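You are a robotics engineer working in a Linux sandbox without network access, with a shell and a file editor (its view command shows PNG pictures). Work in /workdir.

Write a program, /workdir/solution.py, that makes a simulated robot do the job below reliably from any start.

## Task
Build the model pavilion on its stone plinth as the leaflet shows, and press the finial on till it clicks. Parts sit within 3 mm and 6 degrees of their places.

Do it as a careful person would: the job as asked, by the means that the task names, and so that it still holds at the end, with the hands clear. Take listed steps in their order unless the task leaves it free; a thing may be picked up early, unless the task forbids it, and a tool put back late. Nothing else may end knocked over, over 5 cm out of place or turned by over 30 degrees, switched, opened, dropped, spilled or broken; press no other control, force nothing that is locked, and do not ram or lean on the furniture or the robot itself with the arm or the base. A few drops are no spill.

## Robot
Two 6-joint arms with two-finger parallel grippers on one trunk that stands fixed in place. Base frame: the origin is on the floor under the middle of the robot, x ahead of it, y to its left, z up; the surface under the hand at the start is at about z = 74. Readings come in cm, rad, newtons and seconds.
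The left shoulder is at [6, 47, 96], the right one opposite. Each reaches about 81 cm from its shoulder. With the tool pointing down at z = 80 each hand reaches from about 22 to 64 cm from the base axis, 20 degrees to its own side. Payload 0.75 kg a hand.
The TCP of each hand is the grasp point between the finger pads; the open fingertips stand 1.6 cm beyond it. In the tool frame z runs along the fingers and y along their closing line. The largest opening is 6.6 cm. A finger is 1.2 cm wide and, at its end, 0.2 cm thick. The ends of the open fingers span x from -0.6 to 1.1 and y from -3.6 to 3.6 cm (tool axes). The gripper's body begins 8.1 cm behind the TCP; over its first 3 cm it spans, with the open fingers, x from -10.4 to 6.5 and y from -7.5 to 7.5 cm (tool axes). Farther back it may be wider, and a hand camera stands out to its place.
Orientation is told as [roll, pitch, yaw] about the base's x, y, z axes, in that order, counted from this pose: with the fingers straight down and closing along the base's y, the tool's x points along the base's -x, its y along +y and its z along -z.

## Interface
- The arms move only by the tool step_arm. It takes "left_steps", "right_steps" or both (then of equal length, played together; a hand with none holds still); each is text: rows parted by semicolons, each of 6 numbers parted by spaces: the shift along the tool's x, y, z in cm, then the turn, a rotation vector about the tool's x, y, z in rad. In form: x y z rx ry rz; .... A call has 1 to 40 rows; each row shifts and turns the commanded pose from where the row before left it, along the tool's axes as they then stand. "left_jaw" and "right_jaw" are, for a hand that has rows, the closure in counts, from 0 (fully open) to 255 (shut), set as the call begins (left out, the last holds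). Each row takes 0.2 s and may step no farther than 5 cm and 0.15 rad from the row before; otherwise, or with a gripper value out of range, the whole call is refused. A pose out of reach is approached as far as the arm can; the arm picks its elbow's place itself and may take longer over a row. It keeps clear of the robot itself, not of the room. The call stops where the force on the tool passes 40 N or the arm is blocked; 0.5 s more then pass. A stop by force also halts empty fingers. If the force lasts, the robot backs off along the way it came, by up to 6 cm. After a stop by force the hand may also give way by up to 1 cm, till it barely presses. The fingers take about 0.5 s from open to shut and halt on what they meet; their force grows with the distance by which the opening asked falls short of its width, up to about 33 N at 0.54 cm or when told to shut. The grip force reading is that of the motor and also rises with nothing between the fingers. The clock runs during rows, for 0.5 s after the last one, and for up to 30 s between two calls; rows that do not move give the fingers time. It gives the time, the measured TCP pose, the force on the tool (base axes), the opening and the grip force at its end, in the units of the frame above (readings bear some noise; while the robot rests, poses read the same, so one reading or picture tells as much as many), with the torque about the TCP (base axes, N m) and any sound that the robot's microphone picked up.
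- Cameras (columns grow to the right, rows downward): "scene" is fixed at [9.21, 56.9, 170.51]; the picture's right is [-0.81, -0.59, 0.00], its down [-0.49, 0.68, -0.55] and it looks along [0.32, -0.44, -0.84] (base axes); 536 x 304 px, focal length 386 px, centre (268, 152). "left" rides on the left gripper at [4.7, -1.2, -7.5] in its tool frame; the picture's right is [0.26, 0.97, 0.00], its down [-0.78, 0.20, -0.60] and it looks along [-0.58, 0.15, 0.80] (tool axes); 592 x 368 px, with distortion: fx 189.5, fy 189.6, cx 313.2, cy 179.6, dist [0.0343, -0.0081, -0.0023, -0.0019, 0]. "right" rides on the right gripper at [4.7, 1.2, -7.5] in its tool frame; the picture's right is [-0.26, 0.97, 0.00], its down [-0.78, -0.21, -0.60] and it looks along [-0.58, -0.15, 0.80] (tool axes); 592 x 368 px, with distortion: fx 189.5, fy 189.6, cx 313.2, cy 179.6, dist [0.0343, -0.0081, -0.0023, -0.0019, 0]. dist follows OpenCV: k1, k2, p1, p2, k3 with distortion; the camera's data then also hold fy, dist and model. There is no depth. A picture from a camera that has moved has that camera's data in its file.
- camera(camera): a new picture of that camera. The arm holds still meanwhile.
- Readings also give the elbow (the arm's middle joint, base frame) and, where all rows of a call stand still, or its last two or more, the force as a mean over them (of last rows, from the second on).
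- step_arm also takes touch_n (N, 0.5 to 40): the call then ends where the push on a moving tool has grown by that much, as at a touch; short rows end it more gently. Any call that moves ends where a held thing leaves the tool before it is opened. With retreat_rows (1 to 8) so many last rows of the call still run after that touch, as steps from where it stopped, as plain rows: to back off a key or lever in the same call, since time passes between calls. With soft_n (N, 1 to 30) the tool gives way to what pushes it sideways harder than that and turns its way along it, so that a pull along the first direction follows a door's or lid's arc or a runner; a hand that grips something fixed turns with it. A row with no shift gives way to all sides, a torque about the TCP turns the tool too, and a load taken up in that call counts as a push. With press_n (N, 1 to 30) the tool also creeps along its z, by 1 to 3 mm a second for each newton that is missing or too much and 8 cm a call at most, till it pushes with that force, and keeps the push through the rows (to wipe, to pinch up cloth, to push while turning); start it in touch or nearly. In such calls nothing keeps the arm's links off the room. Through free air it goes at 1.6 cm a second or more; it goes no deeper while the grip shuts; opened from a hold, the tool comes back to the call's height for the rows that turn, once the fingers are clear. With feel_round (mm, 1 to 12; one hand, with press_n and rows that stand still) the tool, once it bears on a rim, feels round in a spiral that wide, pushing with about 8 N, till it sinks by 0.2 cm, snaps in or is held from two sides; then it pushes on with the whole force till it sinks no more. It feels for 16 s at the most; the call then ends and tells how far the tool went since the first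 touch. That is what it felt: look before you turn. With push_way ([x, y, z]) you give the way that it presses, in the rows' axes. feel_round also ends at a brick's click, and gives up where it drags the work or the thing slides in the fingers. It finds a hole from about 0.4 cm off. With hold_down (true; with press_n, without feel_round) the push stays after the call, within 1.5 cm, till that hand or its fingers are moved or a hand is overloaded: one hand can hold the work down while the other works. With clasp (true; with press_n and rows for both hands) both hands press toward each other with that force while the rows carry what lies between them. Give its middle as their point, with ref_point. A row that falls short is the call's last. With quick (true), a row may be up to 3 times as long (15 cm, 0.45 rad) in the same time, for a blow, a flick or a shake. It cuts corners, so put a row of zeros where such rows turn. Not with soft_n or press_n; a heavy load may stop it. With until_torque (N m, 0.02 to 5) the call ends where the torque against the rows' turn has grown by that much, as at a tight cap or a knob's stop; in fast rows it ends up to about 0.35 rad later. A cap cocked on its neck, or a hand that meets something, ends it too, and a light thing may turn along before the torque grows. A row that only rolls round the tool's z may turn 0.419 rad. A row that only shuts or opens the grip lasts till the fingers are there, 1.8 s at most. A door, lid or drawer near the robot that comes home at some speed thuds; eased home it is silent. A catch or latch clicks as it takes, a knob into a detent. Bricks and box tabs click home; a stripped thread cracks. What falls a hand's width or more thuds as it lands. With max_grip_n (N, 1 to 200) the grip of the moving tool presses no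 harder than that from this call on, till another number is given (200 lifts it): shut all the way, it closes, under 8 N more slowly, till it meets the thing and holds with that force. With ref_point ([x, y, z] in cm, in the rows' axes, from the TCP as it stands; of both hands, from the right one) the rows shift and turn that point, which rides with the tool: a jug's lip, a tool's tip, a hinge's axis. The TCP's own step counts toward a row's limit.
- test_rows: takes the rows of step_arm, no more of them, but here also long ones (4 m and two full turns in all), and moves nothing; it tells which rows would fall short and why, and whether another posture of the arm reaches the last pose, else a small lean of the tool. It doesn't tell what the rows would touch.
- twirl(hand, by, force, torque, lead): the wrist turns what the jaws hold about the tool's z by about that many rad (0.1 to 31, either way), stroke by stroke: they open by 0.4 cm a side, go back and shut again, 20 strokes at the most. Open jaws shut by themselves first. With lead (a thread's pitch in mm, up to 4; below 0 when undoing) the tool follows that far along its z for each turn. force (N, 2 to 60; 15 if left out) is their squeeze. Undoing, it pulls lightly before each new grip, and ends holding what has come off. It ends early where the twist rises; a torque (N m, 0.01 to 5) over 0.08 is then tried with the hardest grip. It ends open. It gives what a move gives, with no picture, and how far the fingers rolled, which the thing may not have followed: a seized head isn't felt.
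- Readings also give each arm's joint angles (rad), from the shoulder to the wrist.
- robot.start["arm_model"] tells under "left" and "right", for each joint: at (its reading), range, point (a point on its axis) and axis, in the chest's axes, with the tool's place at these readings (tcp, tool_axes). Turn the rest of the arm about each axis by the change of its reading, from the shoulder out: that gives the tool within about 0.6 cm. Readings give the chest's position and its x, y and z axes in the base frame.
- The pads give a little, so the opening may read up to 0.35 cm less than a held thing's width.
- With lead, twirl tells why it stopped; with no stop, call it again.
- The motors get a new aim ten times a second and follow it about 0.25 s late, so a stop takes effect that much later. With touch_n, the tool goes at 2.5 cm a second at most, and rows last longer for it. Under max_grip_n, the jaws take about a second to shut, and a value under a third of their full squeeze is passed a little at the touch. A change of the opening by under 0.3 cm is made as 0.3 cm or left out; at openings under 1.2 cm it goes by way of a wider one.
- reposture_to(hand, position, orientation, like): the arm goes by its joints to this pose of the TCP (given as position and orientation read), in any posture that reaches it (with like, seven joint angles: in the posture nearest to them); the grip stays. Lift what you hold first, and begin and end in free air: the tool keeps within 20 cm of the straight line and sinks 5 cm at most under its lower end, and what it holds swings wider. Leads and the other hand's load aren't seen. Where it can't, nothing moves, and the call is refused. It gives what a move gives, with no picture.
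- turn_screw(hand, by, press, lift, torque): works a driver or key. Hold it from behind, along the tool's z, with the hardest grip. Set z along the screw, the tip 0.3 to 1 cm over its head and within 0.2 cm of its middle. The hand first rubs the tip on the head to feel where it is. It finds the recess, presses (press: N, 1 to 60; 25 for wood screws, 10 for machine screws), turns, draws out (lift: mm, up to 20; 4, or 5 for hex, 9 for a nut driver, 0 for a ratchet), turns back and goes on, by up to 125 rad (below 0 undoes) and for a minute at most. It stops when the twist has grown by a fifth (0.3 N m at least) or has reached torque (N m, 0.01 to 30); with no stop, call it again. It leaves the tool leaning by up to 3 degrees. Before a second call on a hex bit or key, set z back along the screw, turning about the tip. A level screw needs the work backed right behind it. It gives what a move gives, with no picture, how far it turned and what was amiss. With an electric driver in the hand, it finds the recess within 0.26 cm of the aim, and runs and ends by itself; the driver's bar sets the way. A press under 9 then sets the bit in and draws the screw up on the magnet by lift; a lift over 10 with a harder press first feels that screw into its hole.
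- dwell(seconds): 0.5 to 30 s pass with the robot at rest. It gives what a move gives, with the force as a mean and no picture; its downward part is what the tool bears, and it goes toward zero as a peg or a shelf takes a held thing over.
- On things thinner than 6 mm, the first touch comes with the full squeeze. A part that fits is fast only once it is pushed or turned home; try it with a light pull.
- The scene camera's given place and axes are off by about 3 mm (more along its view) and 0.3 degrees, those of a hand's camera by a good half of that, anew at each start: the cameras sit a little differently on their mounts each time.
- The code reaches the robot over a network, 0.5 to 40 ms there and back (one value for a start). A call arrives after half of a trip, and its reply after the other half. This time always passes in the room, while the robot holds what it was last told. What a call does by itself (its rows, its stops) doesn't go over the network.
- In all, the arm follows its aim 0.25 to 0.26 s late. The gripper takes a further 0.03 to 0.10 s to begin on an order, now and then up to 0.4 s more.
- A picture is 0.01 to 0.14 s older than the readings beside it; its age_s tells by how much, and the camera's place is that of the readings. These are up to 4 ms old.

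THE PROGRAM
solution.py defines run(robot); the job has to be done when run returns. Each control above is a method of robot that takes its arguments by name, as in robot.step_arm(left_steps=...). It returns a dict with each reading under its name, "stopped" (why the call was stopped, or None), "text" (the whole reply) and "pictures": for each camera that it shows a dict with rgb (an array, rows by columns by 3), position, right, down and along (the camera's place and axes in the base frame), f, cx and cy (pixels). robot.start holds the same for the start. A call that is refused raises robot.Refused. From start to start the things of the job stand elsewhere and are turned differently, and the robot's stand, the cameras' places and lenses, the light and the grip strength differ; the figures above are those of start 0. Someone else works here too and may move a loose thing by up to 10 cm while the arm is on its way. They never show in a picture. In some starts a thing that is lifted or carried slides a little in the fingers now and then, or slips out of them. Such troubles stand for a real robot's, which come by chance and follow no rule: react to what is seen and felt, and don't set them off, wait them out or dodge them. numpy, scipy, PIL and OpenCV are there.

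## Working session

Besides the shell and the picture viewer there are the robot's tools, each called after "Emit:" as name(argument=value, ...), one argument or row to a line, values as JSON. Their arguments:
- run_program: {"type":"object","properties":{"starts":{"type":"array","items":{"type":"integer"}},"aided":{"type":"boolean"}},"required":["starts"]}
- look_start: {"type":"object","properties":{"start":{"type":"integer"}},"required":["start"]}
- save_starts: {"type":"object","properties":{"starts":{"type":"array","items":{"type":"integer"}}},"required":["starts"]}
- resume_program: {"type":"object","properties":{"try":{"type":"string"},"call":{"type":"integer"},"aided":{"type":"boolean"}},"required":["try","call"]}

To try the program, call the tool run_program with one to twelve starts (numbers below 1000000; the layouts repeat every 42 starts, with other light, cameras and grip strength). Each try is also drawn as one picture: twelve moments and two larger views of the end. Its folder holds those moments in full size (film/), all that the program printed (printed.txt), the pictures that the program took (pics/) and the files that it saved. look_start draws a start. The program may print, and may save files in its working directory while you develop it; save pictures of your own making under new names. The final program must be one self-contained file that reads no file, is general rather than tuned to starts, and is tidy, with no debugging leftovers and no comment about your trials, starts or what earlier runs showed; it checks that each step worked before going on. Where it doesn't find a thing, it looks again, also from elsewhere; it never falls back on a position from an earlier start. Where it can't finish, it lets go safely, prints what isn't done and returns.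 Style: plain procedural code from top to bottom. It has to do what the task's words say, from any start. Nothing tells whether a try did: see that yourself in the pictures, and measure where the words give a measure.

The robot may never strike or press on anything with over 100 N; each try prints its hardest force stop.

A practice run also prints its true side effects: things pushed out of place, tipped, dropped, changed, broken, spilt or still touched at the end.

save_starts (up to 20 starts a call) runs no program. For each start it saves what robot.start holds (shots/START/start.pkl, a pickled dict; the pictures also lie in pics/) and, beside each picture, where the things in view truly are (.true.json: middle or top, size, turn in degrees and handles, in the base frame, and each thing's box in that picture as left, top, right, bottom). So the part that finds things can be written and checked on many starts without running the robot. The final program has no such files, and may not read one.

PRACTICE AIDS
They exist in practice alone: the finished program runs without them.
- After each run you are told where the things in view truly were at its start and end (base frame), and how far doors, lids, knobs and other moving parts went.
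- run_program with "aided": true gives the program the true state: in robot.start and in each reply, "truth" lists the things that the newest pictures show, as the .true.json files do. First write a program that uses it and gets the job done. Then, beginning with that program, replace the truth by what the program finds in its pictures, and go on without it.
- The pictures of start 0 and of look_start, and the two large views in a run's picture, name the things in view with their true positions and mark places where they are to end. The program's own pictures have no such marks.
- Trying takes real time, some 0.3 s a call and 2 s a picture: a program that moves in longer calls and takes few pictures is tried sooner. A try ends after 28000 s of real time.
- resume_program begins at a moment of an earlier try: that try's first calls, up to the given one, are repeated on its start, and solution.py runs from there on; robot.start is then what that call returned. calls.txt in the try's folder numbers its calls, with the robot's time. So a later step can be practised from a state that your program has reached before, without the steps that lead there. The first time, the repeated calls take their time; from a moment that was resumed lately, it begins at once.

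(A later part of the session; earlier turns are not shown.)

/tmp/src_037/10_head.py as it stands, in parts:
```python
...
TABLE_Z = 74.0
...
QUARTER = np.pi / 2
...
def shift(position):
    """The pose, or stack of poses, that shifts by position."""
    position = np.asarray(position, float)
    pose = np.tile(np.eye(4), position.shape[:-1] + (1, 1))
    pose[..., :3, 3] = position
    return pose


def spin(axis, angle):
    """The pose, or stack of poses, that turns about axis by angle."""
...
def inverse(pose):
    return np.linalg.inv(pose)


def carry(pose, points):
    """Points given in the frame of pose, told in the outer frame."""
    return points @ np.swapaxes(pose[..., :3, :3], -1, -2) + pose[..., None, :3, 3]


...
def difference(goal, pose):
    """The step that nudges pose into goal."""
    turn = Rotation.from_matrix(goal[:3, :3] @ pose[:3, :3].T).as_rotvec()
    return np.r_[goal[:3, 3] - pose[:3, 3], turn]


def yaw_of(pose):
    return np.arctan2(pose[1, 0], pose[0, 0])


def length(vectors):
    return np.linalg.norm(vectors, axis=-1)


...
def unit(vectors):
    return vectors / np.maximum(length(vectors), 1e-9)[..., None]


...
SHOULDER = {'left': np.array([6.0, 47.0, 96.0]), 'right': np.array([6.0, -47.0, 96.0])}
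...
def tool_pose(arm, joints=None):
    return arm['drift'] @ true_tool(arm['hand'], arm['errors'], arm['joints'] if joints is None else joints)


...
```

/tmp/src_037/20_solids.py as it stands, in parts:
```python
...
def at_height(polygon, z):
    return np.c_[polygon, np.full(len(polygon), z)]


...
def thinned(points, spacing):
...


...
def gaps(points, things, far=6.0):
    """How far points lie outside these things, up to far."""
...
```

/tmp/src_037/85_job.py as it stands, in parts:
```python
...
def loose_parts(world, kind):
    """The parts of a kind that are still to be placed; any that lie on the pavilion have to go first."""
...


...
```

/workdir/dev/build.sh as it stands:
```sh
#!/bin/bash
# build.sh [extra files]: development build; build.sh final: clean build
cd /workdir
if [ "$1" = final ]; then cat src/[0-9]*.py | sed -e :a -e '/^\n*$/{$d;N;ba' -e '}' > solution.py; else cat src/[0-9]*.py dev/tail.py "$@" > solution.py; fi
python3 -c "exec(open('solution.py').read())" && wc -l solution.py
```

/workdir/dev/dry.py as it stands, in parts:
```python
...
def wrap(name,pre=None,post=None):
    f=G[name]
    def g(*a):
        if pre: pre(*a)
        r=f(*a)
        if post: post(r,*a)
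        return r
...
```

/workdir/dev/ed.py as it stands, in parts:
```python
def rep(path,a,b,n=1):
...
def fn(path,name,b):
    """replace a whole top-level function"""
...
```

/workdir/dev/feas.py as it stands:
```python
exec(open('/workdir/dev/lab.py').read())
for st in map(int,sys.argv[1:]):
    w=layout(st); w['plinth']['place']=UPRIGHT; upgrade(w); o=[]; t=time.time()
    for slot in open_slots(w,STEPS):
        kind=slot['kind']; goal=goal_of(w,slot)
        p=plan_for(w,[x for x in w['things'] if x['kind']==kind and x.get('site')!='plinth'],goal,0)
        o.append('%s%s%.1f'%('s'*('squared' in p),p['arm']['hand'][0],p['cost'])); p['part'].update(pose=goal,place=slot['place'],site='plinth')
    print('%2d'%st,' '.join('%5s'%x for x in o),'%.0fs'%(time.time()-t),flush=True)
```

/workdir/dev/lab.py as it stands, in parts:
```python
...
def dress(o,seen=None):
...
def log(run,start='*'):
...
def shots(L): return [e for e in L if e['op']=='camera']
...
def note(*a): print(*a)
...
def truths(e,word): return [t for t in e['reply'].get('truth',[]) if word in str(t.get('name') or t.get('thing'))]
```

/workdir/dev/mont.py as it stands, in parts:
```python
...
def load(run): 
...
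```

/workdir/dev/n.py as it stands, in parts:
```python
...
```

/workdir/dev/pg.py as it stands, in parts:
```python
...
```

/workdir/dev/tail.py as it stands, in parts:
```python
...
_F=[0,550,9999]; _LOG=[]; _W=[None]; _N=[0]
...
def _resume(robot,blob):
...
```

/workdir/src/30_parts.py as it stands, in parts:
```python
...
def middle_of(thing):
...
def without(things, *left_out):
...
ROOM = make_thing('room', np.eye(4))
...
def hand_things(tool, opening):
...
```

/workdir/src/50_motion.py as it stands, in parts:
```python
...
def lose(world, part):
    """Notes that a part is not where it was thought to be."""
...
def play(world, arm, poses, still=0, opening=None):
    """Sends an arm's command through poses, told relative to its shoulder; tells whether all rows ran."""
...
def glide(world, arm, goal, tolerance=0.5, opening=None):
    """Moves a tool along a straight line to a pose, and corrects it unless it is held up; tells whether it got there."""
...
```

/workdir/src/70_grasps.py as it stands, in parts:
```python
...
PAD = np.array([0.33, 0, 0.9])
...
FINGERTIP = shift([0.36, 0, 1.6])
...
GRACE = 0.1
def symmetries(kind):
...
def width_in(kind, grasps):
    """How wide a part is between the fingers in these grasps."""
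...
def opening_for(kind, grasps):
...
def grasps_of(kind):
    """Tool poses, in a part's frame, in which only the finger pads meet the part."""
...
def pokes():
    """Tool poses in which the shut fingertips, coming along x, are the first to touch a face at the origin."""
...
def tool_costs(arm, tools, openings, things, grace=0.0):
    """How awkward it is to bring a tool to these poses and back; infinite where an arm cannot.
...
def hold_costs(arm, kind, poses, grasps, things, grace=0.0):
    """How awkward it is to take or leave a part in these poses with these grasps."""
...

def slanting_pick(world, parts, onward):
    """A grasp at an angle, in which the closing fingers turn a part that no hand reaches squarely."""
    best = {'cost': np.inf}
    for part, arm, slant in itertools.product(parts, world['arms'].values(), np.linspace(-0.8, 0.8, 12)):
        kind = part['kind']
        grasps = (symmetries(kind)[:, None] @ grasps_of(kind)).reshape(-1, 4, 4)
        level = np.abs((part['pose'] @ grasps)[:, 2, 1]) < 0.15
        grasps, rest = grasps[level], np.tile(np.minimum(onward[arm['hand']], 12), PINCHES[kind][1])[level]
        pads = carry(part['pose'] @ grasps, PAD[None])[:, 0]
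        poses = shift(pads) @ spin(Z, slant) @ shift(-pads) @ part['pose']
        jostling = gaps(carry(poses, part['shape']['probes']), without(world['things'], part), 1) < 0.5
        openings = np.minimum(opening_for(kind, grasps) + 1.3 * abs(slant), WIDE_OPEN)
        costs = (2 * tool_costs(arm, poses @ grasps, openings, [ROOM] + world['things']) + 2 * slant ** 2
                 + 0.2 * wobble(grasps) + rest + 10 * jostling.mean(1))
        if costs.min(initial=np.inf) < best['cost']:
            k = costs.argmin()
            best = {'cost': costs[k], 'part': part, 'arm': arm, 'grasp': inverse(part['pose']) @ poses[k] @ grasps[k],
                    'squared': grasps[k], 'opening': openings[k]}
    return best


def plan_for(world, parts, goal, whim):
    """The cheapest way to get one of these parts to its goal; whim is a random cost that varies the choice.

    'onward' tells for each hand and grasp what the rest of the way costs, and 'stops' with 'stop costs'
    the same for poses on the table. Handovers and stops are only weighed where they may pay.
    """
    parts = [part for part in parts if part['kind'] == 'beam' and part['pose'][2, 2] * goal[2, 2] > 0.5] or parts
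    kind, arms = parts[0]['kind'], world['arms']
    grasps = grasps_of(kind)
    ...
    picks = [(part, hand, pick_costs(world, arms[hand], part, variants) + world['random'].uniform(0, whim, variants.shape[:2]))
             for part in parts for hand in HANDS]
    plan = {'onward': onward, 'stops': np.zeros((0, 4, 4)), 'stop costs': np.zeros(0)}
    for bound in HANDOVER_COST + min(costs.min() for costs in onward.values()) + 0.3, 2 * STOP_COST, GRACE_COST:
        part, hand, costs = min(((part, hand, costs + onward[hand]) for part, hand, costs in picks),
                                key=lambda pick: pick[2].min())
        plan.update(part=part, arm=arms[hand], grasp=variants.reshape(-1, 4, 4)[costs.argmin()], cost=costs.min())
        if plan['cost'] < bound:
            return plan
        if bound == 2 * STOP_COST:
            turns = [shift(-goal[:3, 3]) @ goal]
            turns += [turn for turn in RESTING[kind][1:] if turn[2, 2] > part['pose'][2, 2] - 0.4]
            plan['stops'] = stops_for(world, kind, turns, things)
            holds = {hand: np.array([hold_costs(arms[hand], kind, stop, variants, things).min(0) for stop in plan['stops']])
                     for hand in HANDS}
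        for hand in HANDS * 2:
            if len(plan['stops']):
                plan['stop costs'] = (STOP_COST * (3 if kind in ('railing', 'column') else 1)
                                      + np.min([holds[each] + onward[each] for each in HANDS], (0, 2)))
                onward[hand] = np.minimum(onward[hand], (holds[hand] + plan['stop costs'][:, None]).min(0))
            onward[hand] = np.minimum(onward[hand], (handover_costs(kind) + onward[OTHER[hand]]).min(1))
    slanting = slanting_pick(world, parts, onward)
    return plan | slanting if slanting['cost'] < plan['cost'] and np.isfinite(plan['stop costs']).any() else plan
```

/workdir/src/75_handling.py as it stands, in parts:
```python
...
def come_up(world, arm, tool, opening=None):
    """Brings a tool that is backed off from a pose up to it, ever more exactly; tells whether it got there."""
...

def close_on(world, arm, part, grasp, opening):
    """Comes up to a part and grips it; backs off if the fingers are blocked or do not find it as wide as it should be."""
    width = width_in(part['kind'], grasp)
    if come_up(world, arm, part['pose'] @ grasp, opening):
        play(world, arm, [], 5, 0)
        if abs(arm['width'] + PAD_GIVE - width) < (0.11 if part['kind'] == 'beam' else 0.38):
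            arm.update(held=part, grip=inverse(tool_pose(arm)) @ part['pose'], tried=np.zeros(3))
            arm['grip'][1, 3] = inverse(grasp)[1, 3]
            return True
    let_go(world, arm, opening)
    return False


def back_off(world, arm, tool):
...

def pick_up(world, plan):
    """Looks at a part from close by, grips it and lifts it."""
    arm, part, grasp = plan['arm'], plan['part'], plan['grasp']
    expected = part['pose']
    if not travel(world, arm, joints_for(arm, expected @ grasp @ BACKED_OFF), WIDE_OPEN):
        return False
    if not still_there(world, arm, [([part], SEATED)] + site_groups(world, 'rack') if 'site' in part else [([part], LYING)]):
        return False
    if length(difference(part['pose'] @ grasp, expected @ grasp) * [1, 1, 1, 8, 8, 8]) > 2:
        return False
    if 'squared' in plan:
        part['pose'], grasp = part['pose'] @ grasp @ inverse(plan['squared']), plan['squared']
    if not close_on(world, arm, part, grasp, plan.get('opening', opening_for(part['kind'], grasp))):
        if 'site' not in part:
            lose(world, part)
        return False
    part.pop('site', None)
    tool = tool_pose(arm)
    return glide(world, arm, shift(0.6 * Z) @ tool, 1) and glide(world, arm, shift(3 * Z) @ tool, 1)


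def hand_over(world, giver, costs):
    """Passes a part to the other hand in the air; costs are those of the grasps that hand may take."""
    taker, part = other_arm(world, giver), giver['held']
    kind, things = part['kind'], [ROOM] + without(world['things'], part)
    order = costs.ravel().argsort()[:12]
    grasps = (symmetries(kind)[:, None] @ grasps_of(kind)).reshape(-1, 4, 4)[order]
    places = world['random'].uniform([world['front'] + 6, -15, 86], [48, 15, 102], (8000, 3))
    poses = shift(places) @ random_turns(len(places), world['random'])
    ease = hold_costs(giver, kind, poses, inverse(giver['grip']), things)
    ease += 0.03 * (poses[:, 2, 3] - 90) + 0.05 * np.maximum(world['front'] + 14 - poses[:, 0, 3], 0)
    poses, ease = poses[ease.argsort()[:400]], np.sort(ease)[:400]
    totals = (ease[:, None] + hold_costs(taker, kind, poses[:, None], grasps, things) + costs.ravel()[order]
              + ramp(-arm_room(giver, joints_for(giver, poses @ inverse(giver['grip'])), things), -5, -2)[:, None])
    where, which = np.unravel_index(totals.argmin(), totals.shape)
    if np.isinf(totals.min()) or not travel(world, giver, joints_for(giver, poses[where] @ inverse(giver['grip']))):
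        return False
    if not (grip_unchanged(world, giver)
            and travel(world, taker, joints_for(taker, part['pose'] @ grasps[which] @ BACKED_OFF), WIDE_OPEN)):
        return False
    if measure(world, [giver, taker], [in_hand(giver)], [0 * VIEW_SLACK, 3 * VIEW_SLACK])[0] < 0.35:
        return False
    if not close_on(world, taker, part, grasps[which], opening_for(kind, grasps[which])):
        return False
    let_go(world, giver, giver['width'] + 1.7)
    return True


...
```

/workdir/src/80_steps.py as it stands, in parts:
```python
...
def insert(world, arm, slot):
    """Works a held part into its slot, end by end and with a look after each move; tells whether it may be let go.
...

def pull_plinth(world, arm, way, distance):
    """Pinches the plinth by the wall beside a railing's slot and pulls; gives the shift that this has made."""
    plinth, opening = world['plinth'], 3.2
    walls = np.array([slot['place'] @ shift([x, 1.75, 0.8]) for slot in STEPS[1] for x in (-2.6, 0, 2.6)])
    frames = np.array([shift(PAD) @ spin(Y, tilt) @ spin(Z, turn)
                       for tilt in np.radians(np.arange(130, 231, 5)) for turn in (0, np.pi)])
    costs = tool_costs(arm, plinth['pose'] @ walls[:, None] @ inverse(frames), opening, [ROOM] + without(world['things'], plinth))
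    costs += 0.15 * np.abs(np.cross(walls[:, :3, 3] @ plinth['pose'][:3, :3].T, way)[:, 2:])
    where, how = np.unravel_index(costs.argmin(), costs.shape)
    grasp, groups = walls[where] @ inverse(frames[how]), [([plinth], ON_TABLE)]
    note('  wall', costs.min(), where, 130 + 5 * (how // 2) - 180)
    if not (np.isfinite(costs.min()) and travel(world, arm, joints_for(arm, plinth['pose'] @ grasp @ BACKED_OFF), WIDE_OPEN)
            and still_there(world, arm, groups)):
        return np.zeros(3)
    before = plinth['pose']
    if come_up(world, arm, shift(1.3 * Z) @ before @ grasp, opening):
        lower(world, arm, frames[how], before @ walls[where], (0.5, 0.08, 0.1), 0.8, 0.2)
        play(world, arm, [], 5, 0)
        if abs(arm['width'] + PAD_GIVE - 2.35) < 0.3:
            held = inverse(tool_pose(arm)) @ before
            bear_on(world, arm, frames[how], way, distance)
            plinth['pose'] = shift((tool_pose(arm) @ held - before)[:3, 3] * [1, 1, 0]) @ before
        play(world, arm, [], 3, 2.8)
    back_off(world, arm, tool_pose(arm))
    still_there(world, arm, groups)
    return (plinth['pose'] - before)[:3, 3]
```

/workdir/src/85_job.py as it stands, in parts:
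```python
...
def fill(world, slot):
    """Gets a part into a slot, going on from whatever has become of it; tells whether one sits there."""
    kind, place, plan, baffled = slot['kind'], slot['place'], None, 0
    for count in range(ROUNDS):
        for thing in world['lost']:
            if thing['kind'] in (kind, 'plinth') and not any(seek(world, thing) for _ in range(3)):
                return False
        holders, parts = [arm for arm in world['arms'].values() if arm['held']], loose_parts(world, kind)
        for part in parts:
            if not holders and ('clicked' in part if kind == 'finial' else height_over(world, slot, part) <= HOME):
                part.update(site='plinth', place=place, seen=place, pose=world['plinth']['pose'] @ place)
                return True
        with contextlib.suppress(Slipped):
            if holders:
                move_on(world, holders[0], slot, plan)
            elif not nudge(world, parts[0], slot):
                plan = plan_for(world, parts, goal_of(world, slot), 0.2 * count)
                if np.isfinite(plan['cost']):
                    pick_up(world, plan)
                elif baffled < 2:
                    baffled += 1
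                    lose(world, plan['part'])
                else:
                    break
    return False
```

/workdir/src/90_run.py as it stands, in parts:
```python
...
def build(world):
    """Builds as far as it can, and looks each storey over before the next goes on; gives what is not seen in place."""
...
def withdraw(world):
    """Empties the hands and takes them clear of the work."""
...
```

```bash
cd /workdir/dev; cat > /tmp/a.py <<'E'
exec(open('lab.py').read())
for st in (55,58):
  L=log('037',st)
  n=[e['n'] for e in L if e['op']=='step_arm' and e['reply']['stopped']][0]
  for e in L:
    if e['op']=='step_arm' and n-10<e['n']<n+2: h='left' if 'left_steps' in e['kw'] else 'right'; print(e['n'],e['reply'][h+'_ft_force'],e['reply'][h+'_position'],e['reply'][h+'_width'],e['kw'][h+'_steps'][:50],e['reply'][h+'_joint angles'][3])
E
python3 /tmp/a.py
```

```text
88 [0.6, 0.3, -0.9] [50.01, 6.6, 78.14] 2.35 -0.000 0.000 0.000 0.000 -0.000 0.000; -0.000 0.00 1.225
89 [7.1, -8.0, -0.4] [49.99, 6.6, 78.14] 2.35 0.330 0.830 0.340 -0.028 0.010 -0.002; -0.000 -0.0 1.225
90 [5.9, -7.0, -0.1] [49.9, 6.64, 78.13] 2.35 0.240 0.490 0.190 -0.019 0.006 0.001; -0.000 -0.00 1.227
91 [12.4, -15.6, 0.6] [49.74, 6.8, 78.11] 2.35 0.280 0.560 0.150 -0.015 0.007 0.002; -0.000 0.000 1.234
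92 [12.4, -16.0, -0.3] [49.42, 7.19, 78.11] 2.35 0.350 0.680 0.110 -0.014 0.006 0.003; -0.000 -0.00 1.255
93 [11.8, -16.9, -0.3] [48.99, 7.66, 78.1] 2.35 0.300 0.410 -0.190 0.011 -0.000 0.001; 0.000 0.000 1.297
94 [11.4, -15.5, -0.4] [48.54, 8.12, 78.09] 2.35 0.410 0.490 -0.240 0.011 0.000 -0.001; -0.000 -0.0 1.346
95 [12.2, -17.2, -0.8] [48.08, 8.59, 78.04] 2.35 0.410 0.450 -0.260 0.009 0.003 0.002; -0.000 -0.00 1.391
96 [1.6, -1.5, 0.4] [48.05, 8.64, 78.06] 2.35 -0.170 -0.300 -0.160 0.008 -0.005 -0.002; -0.170 - 1.396
97 [-0.1, 1.4, 0.2] [48.07, 8.85, 78.06] 2.86 0.000 0.000 0.000 0.000 -0.000 0.000; 0.000 0.000  1.396
98 [5.8, -8.4, -3.3] [47.27, 8.28, 80.72] 3.13 -1.020 -0.490 -1.690 0.019 -0.013 -0.008; -0.040 - 1.417
90 [3.4, -3.6, -0.8] [48.38, 0.22, 77.64] 2.34 0.190 0.470 0.180 -0.017 0.003 0.001; 0.000 -0.000 1.033
91 [9.9, -16.8, -0.3] [48.22, 0.43, 77.61] 2.34 0.250 0.630 0.120 -0.013 0.002 0.003; -0.000 -0.00 1.056
92 [10.2, -16.6, 0.3] [48.03, 0.69, 77.63] 2.34 0.080 0.220 -0.090 0.005 0.002 -0.003; -0.000 -0.0 1.079
93 [9.3, -16.0, -0.8] [47.86, 0.96, 77.62] 2.34 0.120 0.270 -0.130 0.005 0.002 -0.004; -0.000 0.00 1.112
94 [11.2, -16.6, 1.2] [47.74, 1.05, 77.6] 2.34 0.130 0.250 -0.140 0.001 0.002 -0.002; 0.000 0.000 1.121
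95 [9.8, -15.1, -0.8] [47.53, 1.38, 77.62] 2.34 0.240 0.590 0.110 -0.016 0.002 0.001; -0.000 0.000 1.143
96 [8.8, -15.8, -0.1] [47.28, 1.73, 77.61] 2.34 0.170 0.330 -0.170 0.003 0.000 0.001; 0.000 -0.000 1.168
97 [10.5, -16.2, -0.8] [46.97, 2.16, 77.6] 2.34 0.220 0.350 -0.210 0.006 0.000 -0.001; -0.000 -0.0 1.204
98 [-2.2, 4.5, 0.5] [46.97, 2.18, 77.62] 2.34 -0.130 -0.320 -0.170 0.008 -0.003 0.000; -0.140 -0 1.208
99 [-1.7, 4.4, 1.8] [47.05, 2.3, 77.71] 2.84 0.000 0.000 0.000 0.000 -0.000 0.000; 0.000 0.000  1.206
100 [5.5, -8.2, -5.3] [45.7, 1.82, 80.22] 2.84 -1.280 -0.690 -1.820 0.022 -0.012 -0.020; -0.010 - 1.255
```

```bash
cd /workdir/dev; cat > /tmp/e.py <<'E'
from ed import *
rep(80,"play(world, arm, [], 3, 2.8)","play(world, arm, [], 3, 2.55)")
E
python3 -c "import sys; sys.path.insert(0,'.'); exec(open('/tmp/e.py').read())"
cat > res.py <<'E'
"""res.py run start n [calls]: builds a solution that goes on from the fill that began, or the picture taken, at call n"""
import sys,pickle,zlib,base64,os
run,st,n=map(int,sys.argv[1:4]); L=__import__('lg').load(run,st)
S=[e['state'] for e in L if e['op']=='snap' and e['name'] in('fill','end') and e['n']==n]+[(e['world'],()) for e in L if e['op']=='camera' and e['n']==n]
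open('/workdir/dev/x3.py','w').write('''
def trial(robot):
    world,_=_resume(robot,%r); _F[2]=%s
    print([s['kind'] for s in build(world)]); withdraw(world)
'''%(base64.b64encode(zlib.compress(pickle.dumps(S[0]))),(sys.argv[4:]+[9999])[0]))
os.system('/workdir/dev/build.sh dev/x1.py dev/x3.py')
E
cat x1.py; python3 res.py 037 73 143 260
```

```text
for _n in 'bear_on shove lay_in approach check pull_plinth effort look_over reopen survey travel glide measure close_on let_go watch lower line_up insert seek find_in plan_for slanting_pick lose set_aside'.split(): _trace(_n)
for _n in 'fill pick_up hand_over put_down seat nudge'.split(): _trace(_n,True)
2317 solution.py
```

Emit:
resume_program(
  try="037_start73",
  call=143,
  aided=true,
)

```text
start 73: the program ran to its end; ended at 744 s after 261 calls; force stops 0; side effects: pv railing is still touched; picture: runs/038_start73/film.png
truly, at the start (base frame, cm): 
truly, at the end (base frame, cm): 
RuntimeError('slot takes too long') (2269, 'f')
calls 261 pictures 43 cpu 43 real 435
```

```bash
cd /workdir/dev; python3 s.py 038 | cut -c1-300; python3 n.py 038 73 0 260 'plan_for|move_on|pick_up|seek|seat|put_down|hand_over' | cut -c1-120 | grep -v 'plan_for.*\(beam\|roof\|column\|lantern\|finial\|railing\)' | head -30; python3 res.py 037 68 757 330
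```

```text
73| ta124:kv_uv_uLPkpv^v. p
48 seek[0] table@[42.8 1.5 76.7] -> True 11.0s
48 plan_for[48] [1] -> plan(1.01 right table@[42.8 1.5 76.7]) 0.1s
48 plan_for[48] [1] -> plan(0.88 right table@[42.8 1.5 76.7]) 0.2s
124 plan_for[124] [1] 0.00 -> plan(0.86 right table@[42.8 1.5 76.7]) 0.2s
127 pick_up[124] plan(0.86 right table@[42.8 1.5 76.7]) -> False 0.2s
174 seek[127] table@[38.7 1.6 76.8] -> True 10.0s
174 plan_for[174] [1] 0.20 -> plan(0.71 right table@[38.7 1.6 76.8]) 0.2s
184 pick_up[174] plan(0.71 right table@[38.5 1.5 79.4]) -> True 0.1s
184  move_on [0.23 inf inf]
244 seat[184] right table@ -> None 1.9s
255 pick_up[244] plan(0.86 left railing@[34.7 20. 77.9]) -> True 0.4s
255  move_on [0.76 5.35 inf]
2317 solution.py
```

Emit:
resume_program(
  try="037_start68",
  call=757,
  aided=true,
)

```text
start 68: the program ran to its end; ended at 1685 s after 162 calls; force stops 0; side effects: none; picture: runs/039_start68/film.png
truly, at the start (base frame, cm): stone plinth middle [55.8, -3.3, 75.2], turned -6.0 degrees; pavilion column middle [43.4, 30.3, 80.2], turned -104.0 degrees; pavilion column middle [42.1, 24.9, 80.2], turned -104.0 degrees; pavilion column middle [38.0, 31.6, 80.2], turned -104.0 degrees; pavilion column middle [36.7, 26.2, 80.2], turned -104.0 degrees; pavilion railing middle [38.2, 20.5, 77.1], turned -14.0 degrees; pavilion railing middle [37.1, 16.1, 77.1], turned -14.0 degrees; pavilion railing middle [36.0, 11.8, 77.1], turned -14.0 degrees; model table middle [41.2, -1.9, 75.9], turned -14.0 degrees; pavilion beam middle [50.8, 31.5, 74.7], turned -93.0 degrees; pavilion beam middle [72.2, 21.3, 74.7], turned -83.0 degrees; pavilion beam middle [57.4, 23.6, 74.7], turned -84.0 degrees; pavilion beam middle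 [67.8, 20.3, 74.7], turned -89.0 degrees; large pavilion roof middle [61.6, -37.6, 76.6], turned 7.0 degrees; pavilion lantern middle [36.4, -22.1, 75.9], turned 52.0 degrees; small pavilion roof middle [40.7, -39.4, 76.7], turned 75.0 degrees
truly, at the end (base frame, cm): stone plinth middle [51.8, -2.9, 75.2], turned -6.0 degrees; pavilion column middle [45.8, -6.7, 80.7], turned -157.0 degrees; pavilion column middle [56.8, -7.8, 80.7], turned 144.0 degrees; pavilion column middle [47.0, 4.3, 80.7], turned 114.0 degrees; pavilion column middle [57.9, 3.1, 80.7], turned -142.0 degrees; pavilion railing middle [46.4, -1.2, 77.7], turned -96.0 degrees; pavilion railing middle [57.4, -2.3, 77.7], turned 84.0 degrees; pavilion railing middle [52.4, 3.7, 77.7], turned -6.0 degrees; model table middle [51.9, -1.8, 77.5], turned 152.0 degrees; pavilion beam middle [52.4, 3.7, 85.9], turned 174.0 degrees; pavilion beam middle [75.7, 18.2, 74.7], turned -84.0 degrees; pavilion beam middle [57.4, 23.6, 74.7], turned -84.0 degrees; pavilion beam middle [67.5, 20.3, 74.7], turned -88.0 degrees; large pavilion roof middle [61.6, -37.6, 76.6], turned 7.0 degrees; small pavilion roof middle [40.7, -39.4, 76.7], turned 75.0 degrees; roof finial middle [65.2, -21.4, 75.1], turned -87.0 degrees
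['beam', 'beam', 'beam', 'large roof', 'lantern', 'small roof', 'finial']
calls 162 pictures 39 cpu 29 real 310
```

```bash
cd /workdir/dev; python3 s.py 039 | cut -c1-300; cat > /tmp/a.py <<'E'
__name__='x'
exec(open('top.py').read())
L=log('039',68); ims=[]
for e in L:
  if e['op']=='snap' and e['name']=='pick_up':
    w,(plan,)=dress(e['state']); print(e['n'],plan['cost'],plan['opening'],carry(plan['squared'],PAD[None]), difference(plan['grasp'],plan['squared']),(plan['part']['pose']@plan['grasp'])[:3,2])
    print([(x['n'],x['reply']['left_width']) for x in L if x['op']=='step_arm' and e['n']<x['n']<e['n']+13])
    T=plan['part']['pose']@plan['grasp']; c=T[:3,3]; im=np.full((400,400,3),255,np.uint8); P=lambda p:(200+np.c_[c[1]-p[:,1],c[0]-p[:,0]]*40).astype(np.int32)
    for t in w['things']:
        for b in t['shape']['solids']: cv2.polylines(im,[cv2.convexHull(P(carry(t['pose'],b['points'])))],True,(0,150,0))
    g=np.mgrid[-5:5:.03,-5:5:.03].reshape(2,-1).T+c[:2]
    for z,col in((75.35,(150,150,150)),(74.7,(0,0,0))):
        q=at_height(g,z); q=q[gaps(q,hand_things(T,plan['opening'])[:2])<0]; p=np.clip(P(q),0,399); im[p[:,1],p[:,0]]=col
    ims.append(im)
cv2.imwrite('/workdir/pics/a.png',np.hstack(ims))
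last=0
for e in shots(L):
    t=[(t['centre'],t['yaw']) for t in truths(e,'beam') if t['centre'][0]>69]
    if t and t!=last: print(e['n'],t); last=t
E
python3 /tmp/a.py
```

```text
68| be24:LPkLPkLPkLkLk FAIL 
24 6.56208235856658 4.24 [[-7.  0.  1.]] [ 0.05  -0.118  0.    -0.    -0.     0.8  ] [ 0.399 -0.302 -0.866]
[(26, 6.6), (28, 6.6), (30, 4.2), (31, 4.2), (32, 4.2), (33, 0.0), (34, 4.93), (35, 4.94), (36, 4.94)]
58 7.037769923375593 4.24 [[ 7. -0.  1.]] [-0.122  0.289  0.     0.    -0.     0.8  ] [ 0.552 -0.441 -0.707]
[(60, 6.6), (62, 4.2), (63, 4.2), (64, 4.2), (65, 4.2), (66, 1.87), (67, 5.67), (68, 5.67), (69, 5.67)]
88 7.490207062918503 4.24 [[ 7. -0.  1.]] [-0.123  0.289  0.    -0.    -0.001  0.8  ] [ 0.561 -0.43  -0.707]
[(90, 6.57), (92, 4.26), (93, 4.26), (94, 4.26), (95, 1.87), (96, 5.67), (97, 5.67), (98, 5.67), (100, 6.57)]
5 [([72.2, 21.3, 74.7], -83.0)]
39 [([74.1, 18.8, 74.7], -85.0)]
72 [([74.9, 18.5, 74.7], -83.0)]
102 [([75.7, 18.2, 74.7], -84.0)]
```

View /workdir/pics/a.png

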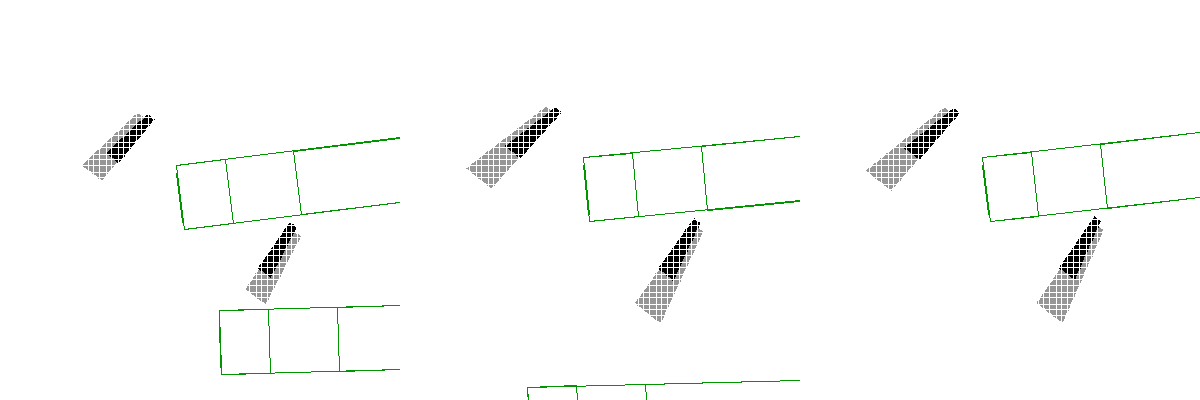

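```bash
cd /workdir/dev; cp -r ../src /tmp/src_039; cat ed.py; cat > /tmp/e.py <<'E'
from ed import *
import re
p='/workdir/src/70_grasps.py'; s=open(p).read()
a=s.index('def slanting_pick'); b=s.index('def plan_for'); s=s[:a]+s[b:]
a=s.index('    slanting = slanting_pick'); s=s[:a]+'    return plan\n\n\n'; open(p,'w').write(s)
rep(75,"""    if 'squared' in plan:
        part['pose'], grasp = part['pose'] @ grasp @ inverse(plan['squared']), plan['squared']
    if not close_on(world, arm, part, grasp, plan.get('opening', opening_for(part['kind'], grasp))):""","""    if not close_on(world, arm, part, grasp):""")
rep(75,"def close_on(world, arm, part, grasp, opening):","def close_on(world, arm, part, grasp):")
rep(75,"    width = width_in(part['kind'], grasp)\n","    width, opening = width_in(part['kind'], grasp), opening_for(part['kind'], grasp)\n")
rep(75,"grasps[which], opening_for(kind, grasps[which])):","grasps[which]):")
rep(80,"def pull_plinth(",'''def pushes_on(part):
    """Pushes square to a lying part's sides: where each begins, its way and length, and the pose that it should leave."""
    points, middle = carry(part['pose'], part['shape']['points']), middle_of(part)
    hull = ConvexHull(points[:, :2])
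    places = np.vstack([np.c_[np.linspace(*hull.points[side], 13)[[1, 3, 6, 9, 11]], np.tile(-normal, (5, 1))]
                        for side, normal in zip(hull.simplices, hull.equations[:, :2])])
    for (x, y, *way), distance in itertools.product(thinned(places, 1.5), (2, 3.5, 5)):
        place, way = np.r_[x, y, max(points[:, 2].min(), TABLE_Z)], np.r_[way, 0]
        lever = np.cross(place - middle, way)[2]
        turn = distance * lever / (lever ** 2 + part['shape']['radius'] ** 2 / 3)
        yield place, way, distance, shift(middle + (distance - turn * lever) * way) @ spin(Z, turn) @ shift(-middle) @ part['pose']


def awkwardness(world, part, pose):
    """How hard a part would be to take in this pose; where it could not be taken, the nearer and freer the better."""
    grasps = symmetries(part['kind'])[:, None] @ grasps_of(part['kind'])
    others, probes = without(world['things'], part), carry(pose, part['shape']['probes'])
    costs = [hold_costs(arm, part['kind'], pose, grasps, [ROOM] + others) for arm in world['arms'].values()]
    ease = np.exp(-np.array(costs)).sum() + 1e-3
    return cdist(probes, list(SHOULDER.values())).min() / 3 - np.log(ease) - 2 * gaps(probes, others, 2).min()


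def rake(world, part):
    """Pushes a part that no hand can grip toward where that is easier; tells whether there was a way to try."""
    others, leans = [ROOM] + without(world['things'], part), spin(Y, QUARTER) @ pokes()[::3]
    least, best = awkwardness(world, part, part['pose']) + 3, None
    for cost, place, way, distance in sorted(((awkwardness(world, part, pose), *push) for *push, pose in pushes_on(part)),
                                             key=lambda push: push[0]):
        for arm, lead in itertools.product(world['arms'].values(), (1.2, 2.2)) if cost < least else ():
            tools, stroke = shift(place - lead * way + 0.35 * Z) @ leans, shift((distance + 0.8) * way)
            costs = cost + np.maximum(tool_costs(arm, tools, 0, others + [part]), tool_costs(arm, stroke @ tools, 0, others))
            if costs.min() < least:
                least, best = costs.min(), (arm, inverse(part['pose']) @ tools[costs.argmin()], stroke)
    if best is None:
        return False
    arm, ready, stroke = best
    note('  rake', least, awkwardness(world, part, part['pose']), (ready @ FINGERTIP)[:3, 3], stroke[:3, 3], (part['pose'] @ ready)[:3, 2])
    if reach_for(world, arm, part, ready):
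        if come_up(world, arm, part['pose'] @ ready, 0):
            glide(world, arm, stroke @ part['pose'] @ ready)
        back_off(world, arm, tool_pose(arm))
        lose(world, part)
    return True


def pull_plinth(''')
rep(75,'''def pick_up(world, plan):
    """Looks at a part from close by, grips it and lifts it."""
    arm, part, grasp = plan['arm'], plan['part'], plan['grasp']
    expected''','''def reach_for(world, arm, part, grasp):
    """Brings a hand near its grasp and measures the part from there; tells whether it lies much as it was thought to."""
    expected''')
rep(75,'''    if length(difference(part['pose'] @ grasp, expected @ grasp) * [1, 1, 1, 8, 8, 8]) > 2:
        return False
''','''    return length(difference(part['pose'] @ grasp, expected @ grasp) * [1, 1, 1, 8, 8, 8]) < 2


def pick_up(world, plan):
    """Looks at a part from close by, grips it and lifts it."""
    arm, part, grasp = plan['arm'], plan['part'], plan['grasp']
    if not reach_for(world, arm, part, grasp):
        return False
''')
rep(85,'''                elif baffled < 2:
                    baffled += 1
                    lose(world, plan['part'])
                else:
                    break
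''','''                elif not rake(world, plan['part']):
                    baffled += 1
                    lose(world, plan['part'])
        if baffled == 3:
            break
''')
E
python3 -c "import sys; sys.path.insert(0,'.'); exec(open('/tmp/e.py').read())"; sed -i 's/slanting_pick/rake/' x1.py
cat > /tmp/a.py <<'E'
exec(open('lab.py').read())
L=log('037',68)
w,(slot,)=dress([e for e in L if e['op']=='snap' and e['n']==757][0]['state'])
part=loose_parts(w,'beam')[1]
def reach_for(*a): return False
print(awkwardness(w,part,part['pose']))
for r in sorted([(round(awkwardness(w,part,p),1),pl,way,d,np.degrees(yaw_of(p)).round()) for pl,way,d,p in pushes_on(part)],key=lambda r:r[0])[:8]: print(*r)
t=time.time(); print(rake(w,part),time.time()-t)
E
python3 /tmp/a.py
```

```text
def rep(path,a,b,n=1):
    path='/workdir/src/'+[f for f in __import__('os').listdir('/workdir/src') if f.startswith(str(path))][0]
    s=open(path).read(); assert s.count(a)==n,(path,s.count(a),a[:60]); open(path,'w').write(s.replace(a,b))
def fn(path,name,b):
    """replace a whole top-level function"""
    import re
    path='/workdir/src/'+[f for f in __import__('os').listdir('/workdir/src') if f.startswith(str(path))][0]
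    s=open(path).read(); m=re.search(r'^def %s\(.*?\n\n\n'%name,s,re.S|re.M); assert m,name
    open(path,'w').write(s[:m.start()]+(b.strip('\n')+'\n\n\n' if b.strip() else '')+s[m.end():])
26.08123999603886
22.3 [71.453 28.005 74.   ] [-0.993 -0.122  0.   ] 3.5 -62.0
23.5 [71.762 25.495 74.   ] [-0.993 -0.122  0.   ] 5 -51.0
25.6 [71.73 14.01 74.  ] [-0.012  1.     0.   ] 5 -80.0
25.7 [71.73 14.01 74.  ] [-0.012  1.     0.   ] 3.5 -81.0
25.8 [72.991 14.165 74.   ] [-0.231  0.973  0.   ] 2 -84.0
25.9 [71.73 14.01 74.  ] [-0.012  1.     0.   ] 2 -82.0
25.9 [72.991 14.165 74.   ] [-0.231  0.973  0.   ] 3.5 -85.0
26.1 [72.991 14.165 74.   ] [-0.231  0.973  0.   ] 5 -86.0
  rake 23.784207312606604 26.08123999603886 [-5.956  3.108  0.731] [-4.268 -0.526  0.   ] [ 0.533 -0.508 -0.677]
True 0.6324548721313477
```

```bash
cd /workdir/dev; cat > /tmp/a.py <<'E'
exec(open('lab.py').read())
L=log('037',68)
w,(slot,)=dress([e for e in L if e['op']=='snap' and e['n']==757][0]['state'])
part=loose_parts(w,'beam')[1]; arm=w['arms']['left']
grasps = symmetries(part['kind'])[:, None] @ grasps_of(part['kind']); others=without(w['things'],part)
for pl,way,d,p in pushes_on(part):
    if d==5: print(pl[:2],way[:2],d,np.degrees(yaw_of(p)).round(),p[:2,3],*['%.1f'%hold_costs(arm,'beam',p,grasps,th,g).min() for th,g in(([ROOM]+others,0),([ROOM]+others,GRACE),([ROOM],0))],gaps(carry(p,part['shape']['probes']),others).min().round(1))
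E
python3 /tmp/a.py
```

```text
[69.725 29.067] [ 0.231 -0.973] 5 -84.0 [72.587 16.77 ] inf inf inf 1.7
[71.101 17.772] [0.993 0.122] 5 -51.0 [74.291 21.986] inf 1.8 0.9 1.3
[70.637 21.536] [0.993 0.122] 5 -83.0 [76.394 22.245] inf inf inf 5.4
[70.174 25.3  ] [0.993 0.122] 5 -115.0 [74.291 21.986] inf inf inf 2.5
[69.872 29.102] [ 0.231 -0.973] 5 -86.0 [72.584 16.78 ] inf inf inf 2.0
[69.865 27.809] [0.993 0.122] 5 -113.0 [73.062 21.834] inf inf inf 1.5
[71.132 29.258] [ 0.012 -1.   ] 5 -80.0 [71.491 16.645] inf inf inf 1.8
[71.73 14.01] [-0.012  1.   ] 5 -80.0 [71.372 26.622] inf inf inf 2.6
[71.41  15.262] [0.993 0.122] 5 -53.0 [73.062 21.834] inf 1.7 0.7 0.2
[72.689 17.967] [-0.993 -0.122] 5 -115.0 [68.572 21.282] inf inf inf -0.6
[72.225 21.731] [-0.993 -0.122] 5 -83.0 [66.469 21.023] inf inf inf -0.7
[71.762 25.495] [-0.993 -0.122] 5 -51.0 [68.572 21.282] 0.7 0.5 0.4 -0.7
[71.453 28.005] [-0.993 -0.122] 5 -53.0 [69.801 21.433] inf inf 0.5 -0.5
[71.253 29.259] [ 0.012 -1.   ] 5 -82.0 [71.491 16.636] inf inf inf 2.0
[72.991 14.165] [-0.231  0.973] 5 -86.0 [70.279 26.488] inf inf inf 1.7
[72.998 15.458] [-0.993 -0.122] 5 -113.0 [69.801 21.433] inf inf inf -0.2
```

```bash
cd /workdir/dev; cat > /tmp/e.py <<'E'
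from ed import *
fn(80,'pushes_on','''def pushes_on(part):
    """Pushes square to a lying part's sides: where each begins, its way and length, and the pose that it should leave."""
    points, middle = carry(part['pose'], part['shape']['points']), middle_of(part)
    box = at_height(cv2.boxPoints(cv2.minAreaRect(np.float32(points[:, :2]))), max(points[:, 2].min(), TABLE_Z))
    for k, share, distance in itertools.product(range(4), (0.1, 0.3, 0.5, 0.7, 0.9), (2, 3.5, 5)):
        side, way = box[k - 1] - box[k], unit(box[k - 2] - box[k - 1])
        if share == 0.5 or length(side) > 6:
            lever = np.cross(box[k] + share * side - middle, way)[2]
            turn = distance * lever / (lever ** 2 + part['shape']['radius'] ** 2 / 3)
            motion = shift(middle + (distance - turn * lever) * way) @ spin(Z, turn) @ shift(-middle)
            yield box[k] + share * side, way, distance, motion @ part['pose']
''')
rep(80,"grasps, [ROOM] + others) for arm","grasps, [ROOM] + others, GRACE) for arm")
rep(80,"- 2 * gaps(probes, others, 2).min()","- 5 * gaps(probes, others, 0.6).min()")
E
python3 -c "import sys; sys.path.insert(0,'.'); exec(open('/tmp/e.py').read())"
cat > /tmp/a.py <<'E'
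exec(open('lab.py').read())
L=log('037',68)
w,(slot,)=dress([e for e in L if e['op']=='snap' and e['n']==757][0]['state'])
part=loose_parts(w,'beam')[1]
def reach_for(*a): return False
for r in sorted([(round(awkwardness(w,part,p),1),pl,way,d,np.degrees(yaw_of(p)).round()) for pl,way,d,p in pushes_on(part)],key=lambda r:r[0])[:6]: print(*r)
t=time.time(); print(rake(w,part),time.time()-t)
E
python3 /tmp/a.py; python3 res.py 037 68 757 420
```

```text
21.5 [71.009 18.517 74.   ] [0.993 0.122 0.   ] 3.5 -62.0
21.6 [71.009 18.517 74.   ] [0.993 0.122 0.   ] 5 -53.0
22.4 [71.381 15.497 74.   ] [0.993 0.122 0.   ] 5 -52.0
22.5 [71.482 27.77  74.   ] [-0.993 -0.122  0.   ] 3.5 -61.0
23.5 [71.854 24.751 74.   ] [-0.993 -0.122  0.   ] 5 -53.0
24.7 [71.854 24.751 74.   ] [-0.993 -0.122  0.   ] 3.5 -62.0
  rake 24.14505038171843 27.08123999603886 [-5.771  3.042  0.515] [-4.268 -0.526  0.   ] [ 0.508 -0.303 -0.806]
True 0.7073526382446289
2343 solution.py
```

Emit:
resume_program(
  try="037_start68",
  call=757,
  aided=true,
)

```text
start 68: the program ran to its end; ended at 2072 s after 421 calls; force stops 0; side effects: none; picture: runs/040_start68/film.png
truly, at the start (base frame, cm): stone plinth middle [55.8, -3.3, 75.2], turned -6.0 degrees; pavilion column middle [43.4, 30.3, 80.2], turned -104.0 degrees; pavilion column middle [42.1, 24.9, 80.2], turned -104.0 degrees; pavilion column middle [38.0, 31.6, 80.2], turned -104.0 degrees; pavilion column middle [36.7, 26.2, 80.2], turned -104.0 degrees; pavilion railing middle [38.2, 20.5, 77.1], turned -14.0 degrees; pavilion railing middle [37.1, 16.1, 77.1], turned -14.0 degrees; pavilion railing middle [36.0, 11.8, 77.1], turned -14.0 degrees; model table middle [41.2, -1.9, 75.9], turned -14.0 degrees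; pavilion beam middle [50.8, 31.5, 74.7], turned -93.0 degrees; pavilion beam middle [72.2, 21.3, 74.7], turned -83.0 degrees; pavilion beam middle [57.4, 23.6, 74.7], turned -84.0 degrees; pavilion beam middle [67.8, 20.3, 74.7], turned -89.0 degrees; large pavilion roof middle [61.6, -37.6, 76.6], turned 7.0 degrees; pavilion lantern middle [36.4, -22.1, 75.9], turned 52.0 degrees; small pavilion roof middle [40.7, -39.4, 76.7], turned 75.0 degrees
truly, at the end (base frame, cm): stone plinth middle [51.8, -2.9, 75.2], turned -6.0 degrees; pavilion column middle [45.8, -6.7, 80.7], turned -157.0 degrees; pavilion column middle [47.0, 4.2, 80.7], turned 115.0 degrees; pavilion column middle [57.9, 3.1, 80.7], turned -142.0 degrees; pavilion railing middle [46.4, -1.2, 77.7], turned -96.0 degrees; pavilion railing middle [57.4, -2.3, 77.7], turned 84.0 degrees; pavilion railing middle [52.4, 3.7, 77.7], turned -6.0 degrees; model table middle [51.9, -1.8, 77.5], turned 152.0 degrees; pavilion beam middle [52.4, 3.6, 85.9], turned 174.0 degrees; pavilion beam middle [51.2, -7.2, 85.9], turned -6.0 degrees; pavilion beam middle [46.4, -1.3, 85.9], turned -96.0 degrees; large pavilion roof middle [51.8, -1.8, 88.5], turned -6.0 degrees; parts holder middle [38.4, 21.5, 74.9], turned -104.0 degrees
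RuntimeError('slot takes too long') (2295, 'f')
calls 421 pictures 96 cpu 68 real 854
```

```bash
cd /workdir/dev; python3 s.py 040 | cut -c1-300;  python3 n.py 040 68 25 420 'rake|pick_up|seek' | cut -c1-150; cat > /tmp/a.py <<'E'
exec(open('lab.py').read())
L=log('040',68); last=0
for e in shots(L):
    t=sorted((t['centre'],t['yaw']) for t in truths(e,'beam') if t['centre'][0]>62)
    if t and t!=last: print(e['n'],t); last=t
E
python3 /tmp/a.py | head
```

```text
68| be24:LkLkphv. be152:phwv.n be232:Lkpwvv.n la361:pv. 
29 rake[24] beam@[71.4 21.6 74. ] -> True 0.9s
50 seek[29] beam@[71.4 21.7 74. ] -> True 3.0s
50  rake 24.46 27.05 [-5.77 3.04 0.52] [-4.26 -0.53 0. ] [ 0.50 -0.30 -0.80]
69 rake[50] beam@[71.4 21.7 74. ] -> True 1.0s
90 seek[69] beam@[68.8 21.9 74. ] -> True 2.9s
103 pick_up[90] plan(3.29 left beam@[68.9 22.2 77.2]) -> True 0.1s
163 pick_up[152] plan(4.10 left beam@[57. 23.9 78.5]) -> True 0.2s
232  rake 15.70 26.06 [-2.96 -2.42 0.76] [-5.79 -0.14 0. ] [ 0.51 -0.13 -0.84]
243 rake[232] beam@[66.6 19.6 75.4] -> True 0.9s
262 seek[243] beam@[62.2 19. 75.4] -> True 3.1s
271 pick_up[262] plan(1.26 left beam@[62.1 19. 78.3]) -> True 0.1s
372 pick_up[361] plan(0.84 right large roof@[ 60.8 -37.4 76.8]) -> True 0.2s
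5 [([67.8, 20.3, 74.7], -89.0), ([72.2, 21.3, 74.7], -83.0)]
```

```bash
cd /workdir/dev; grep -n "fixed\|slanting" dry.py sim.py feas.py | head; timeout 500 python3 dry.py 3 2>&1 | tail -3 | cut -c1-300; cp -r ../src /tmp/src_041; ./build.sh dev/x1.py
```

```text
dry.py:55:    for h,a in w['arms'].items(): a.update(command=forward(DRAWN_IN),sag=np.zeros(6),lag=USUAL_LAG,doubt=(0.3*USUAL_LAG[:,None,None])**2*np.eye(2),fixed=False,held=None,drift=np.eye(4))
    if pre: pre(*a)
            ~~~^^^^
TypeError: <lambda>() missing 1 required positional argument: 'o'
2339 solution.py
```

```bash
cd /workdir/dev; grep -n "close_on" dry.py | cut -c1-200; sed -i '/close_on/s/,o:/:/' dry.py; timeout 500 python3 dry.py 3 2>&1 | tail -3 | cut -c1-300
```

```text
42:wrap('close_on',lambda w,a,p,g,o:setattr(w['robot'],'width',float(width_in(p['kind'],g))-.09),lambda r,w,*a:setattr(w['robot'],'width',0))
    return any(travel(world, watcher, joints, WIDE_OPEN, alone=False) for joints in sorted(postures, key=doubt)[:4])
               ~~~~~~^^^^^^^^^^^^^^^^^^^^^^^^^^^^^^^^^^^^^^^^^^^^^^^^
TypeError: wrap.<locals>.g() got an unexpected keyword argument 'alone'
```

```bash
cd /workdir/dev; sed -i 's/def g(\*a):/def g(*a,**k):/; s/r=f(\*a)/r=f(*a,**k)/' dry.py; timeout 500 python3 dry.py 3 2>&1 | tail -3 | cut -c1-300
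```

```text
3  ta1:pavi. ra37:phavssi. ra100:pavssi.n ra166:pavssi. co213:pavi. co255:pavi. co306:pavi. co348:pavi.k co412:k co434: be458:phavi. be514:pavi. be554:pavvsi.n be616:pavvsi.n la705:pavi. la764:pavi. sm823:pavi. fi882:pavi. 945 [0. 0.] 68s
```

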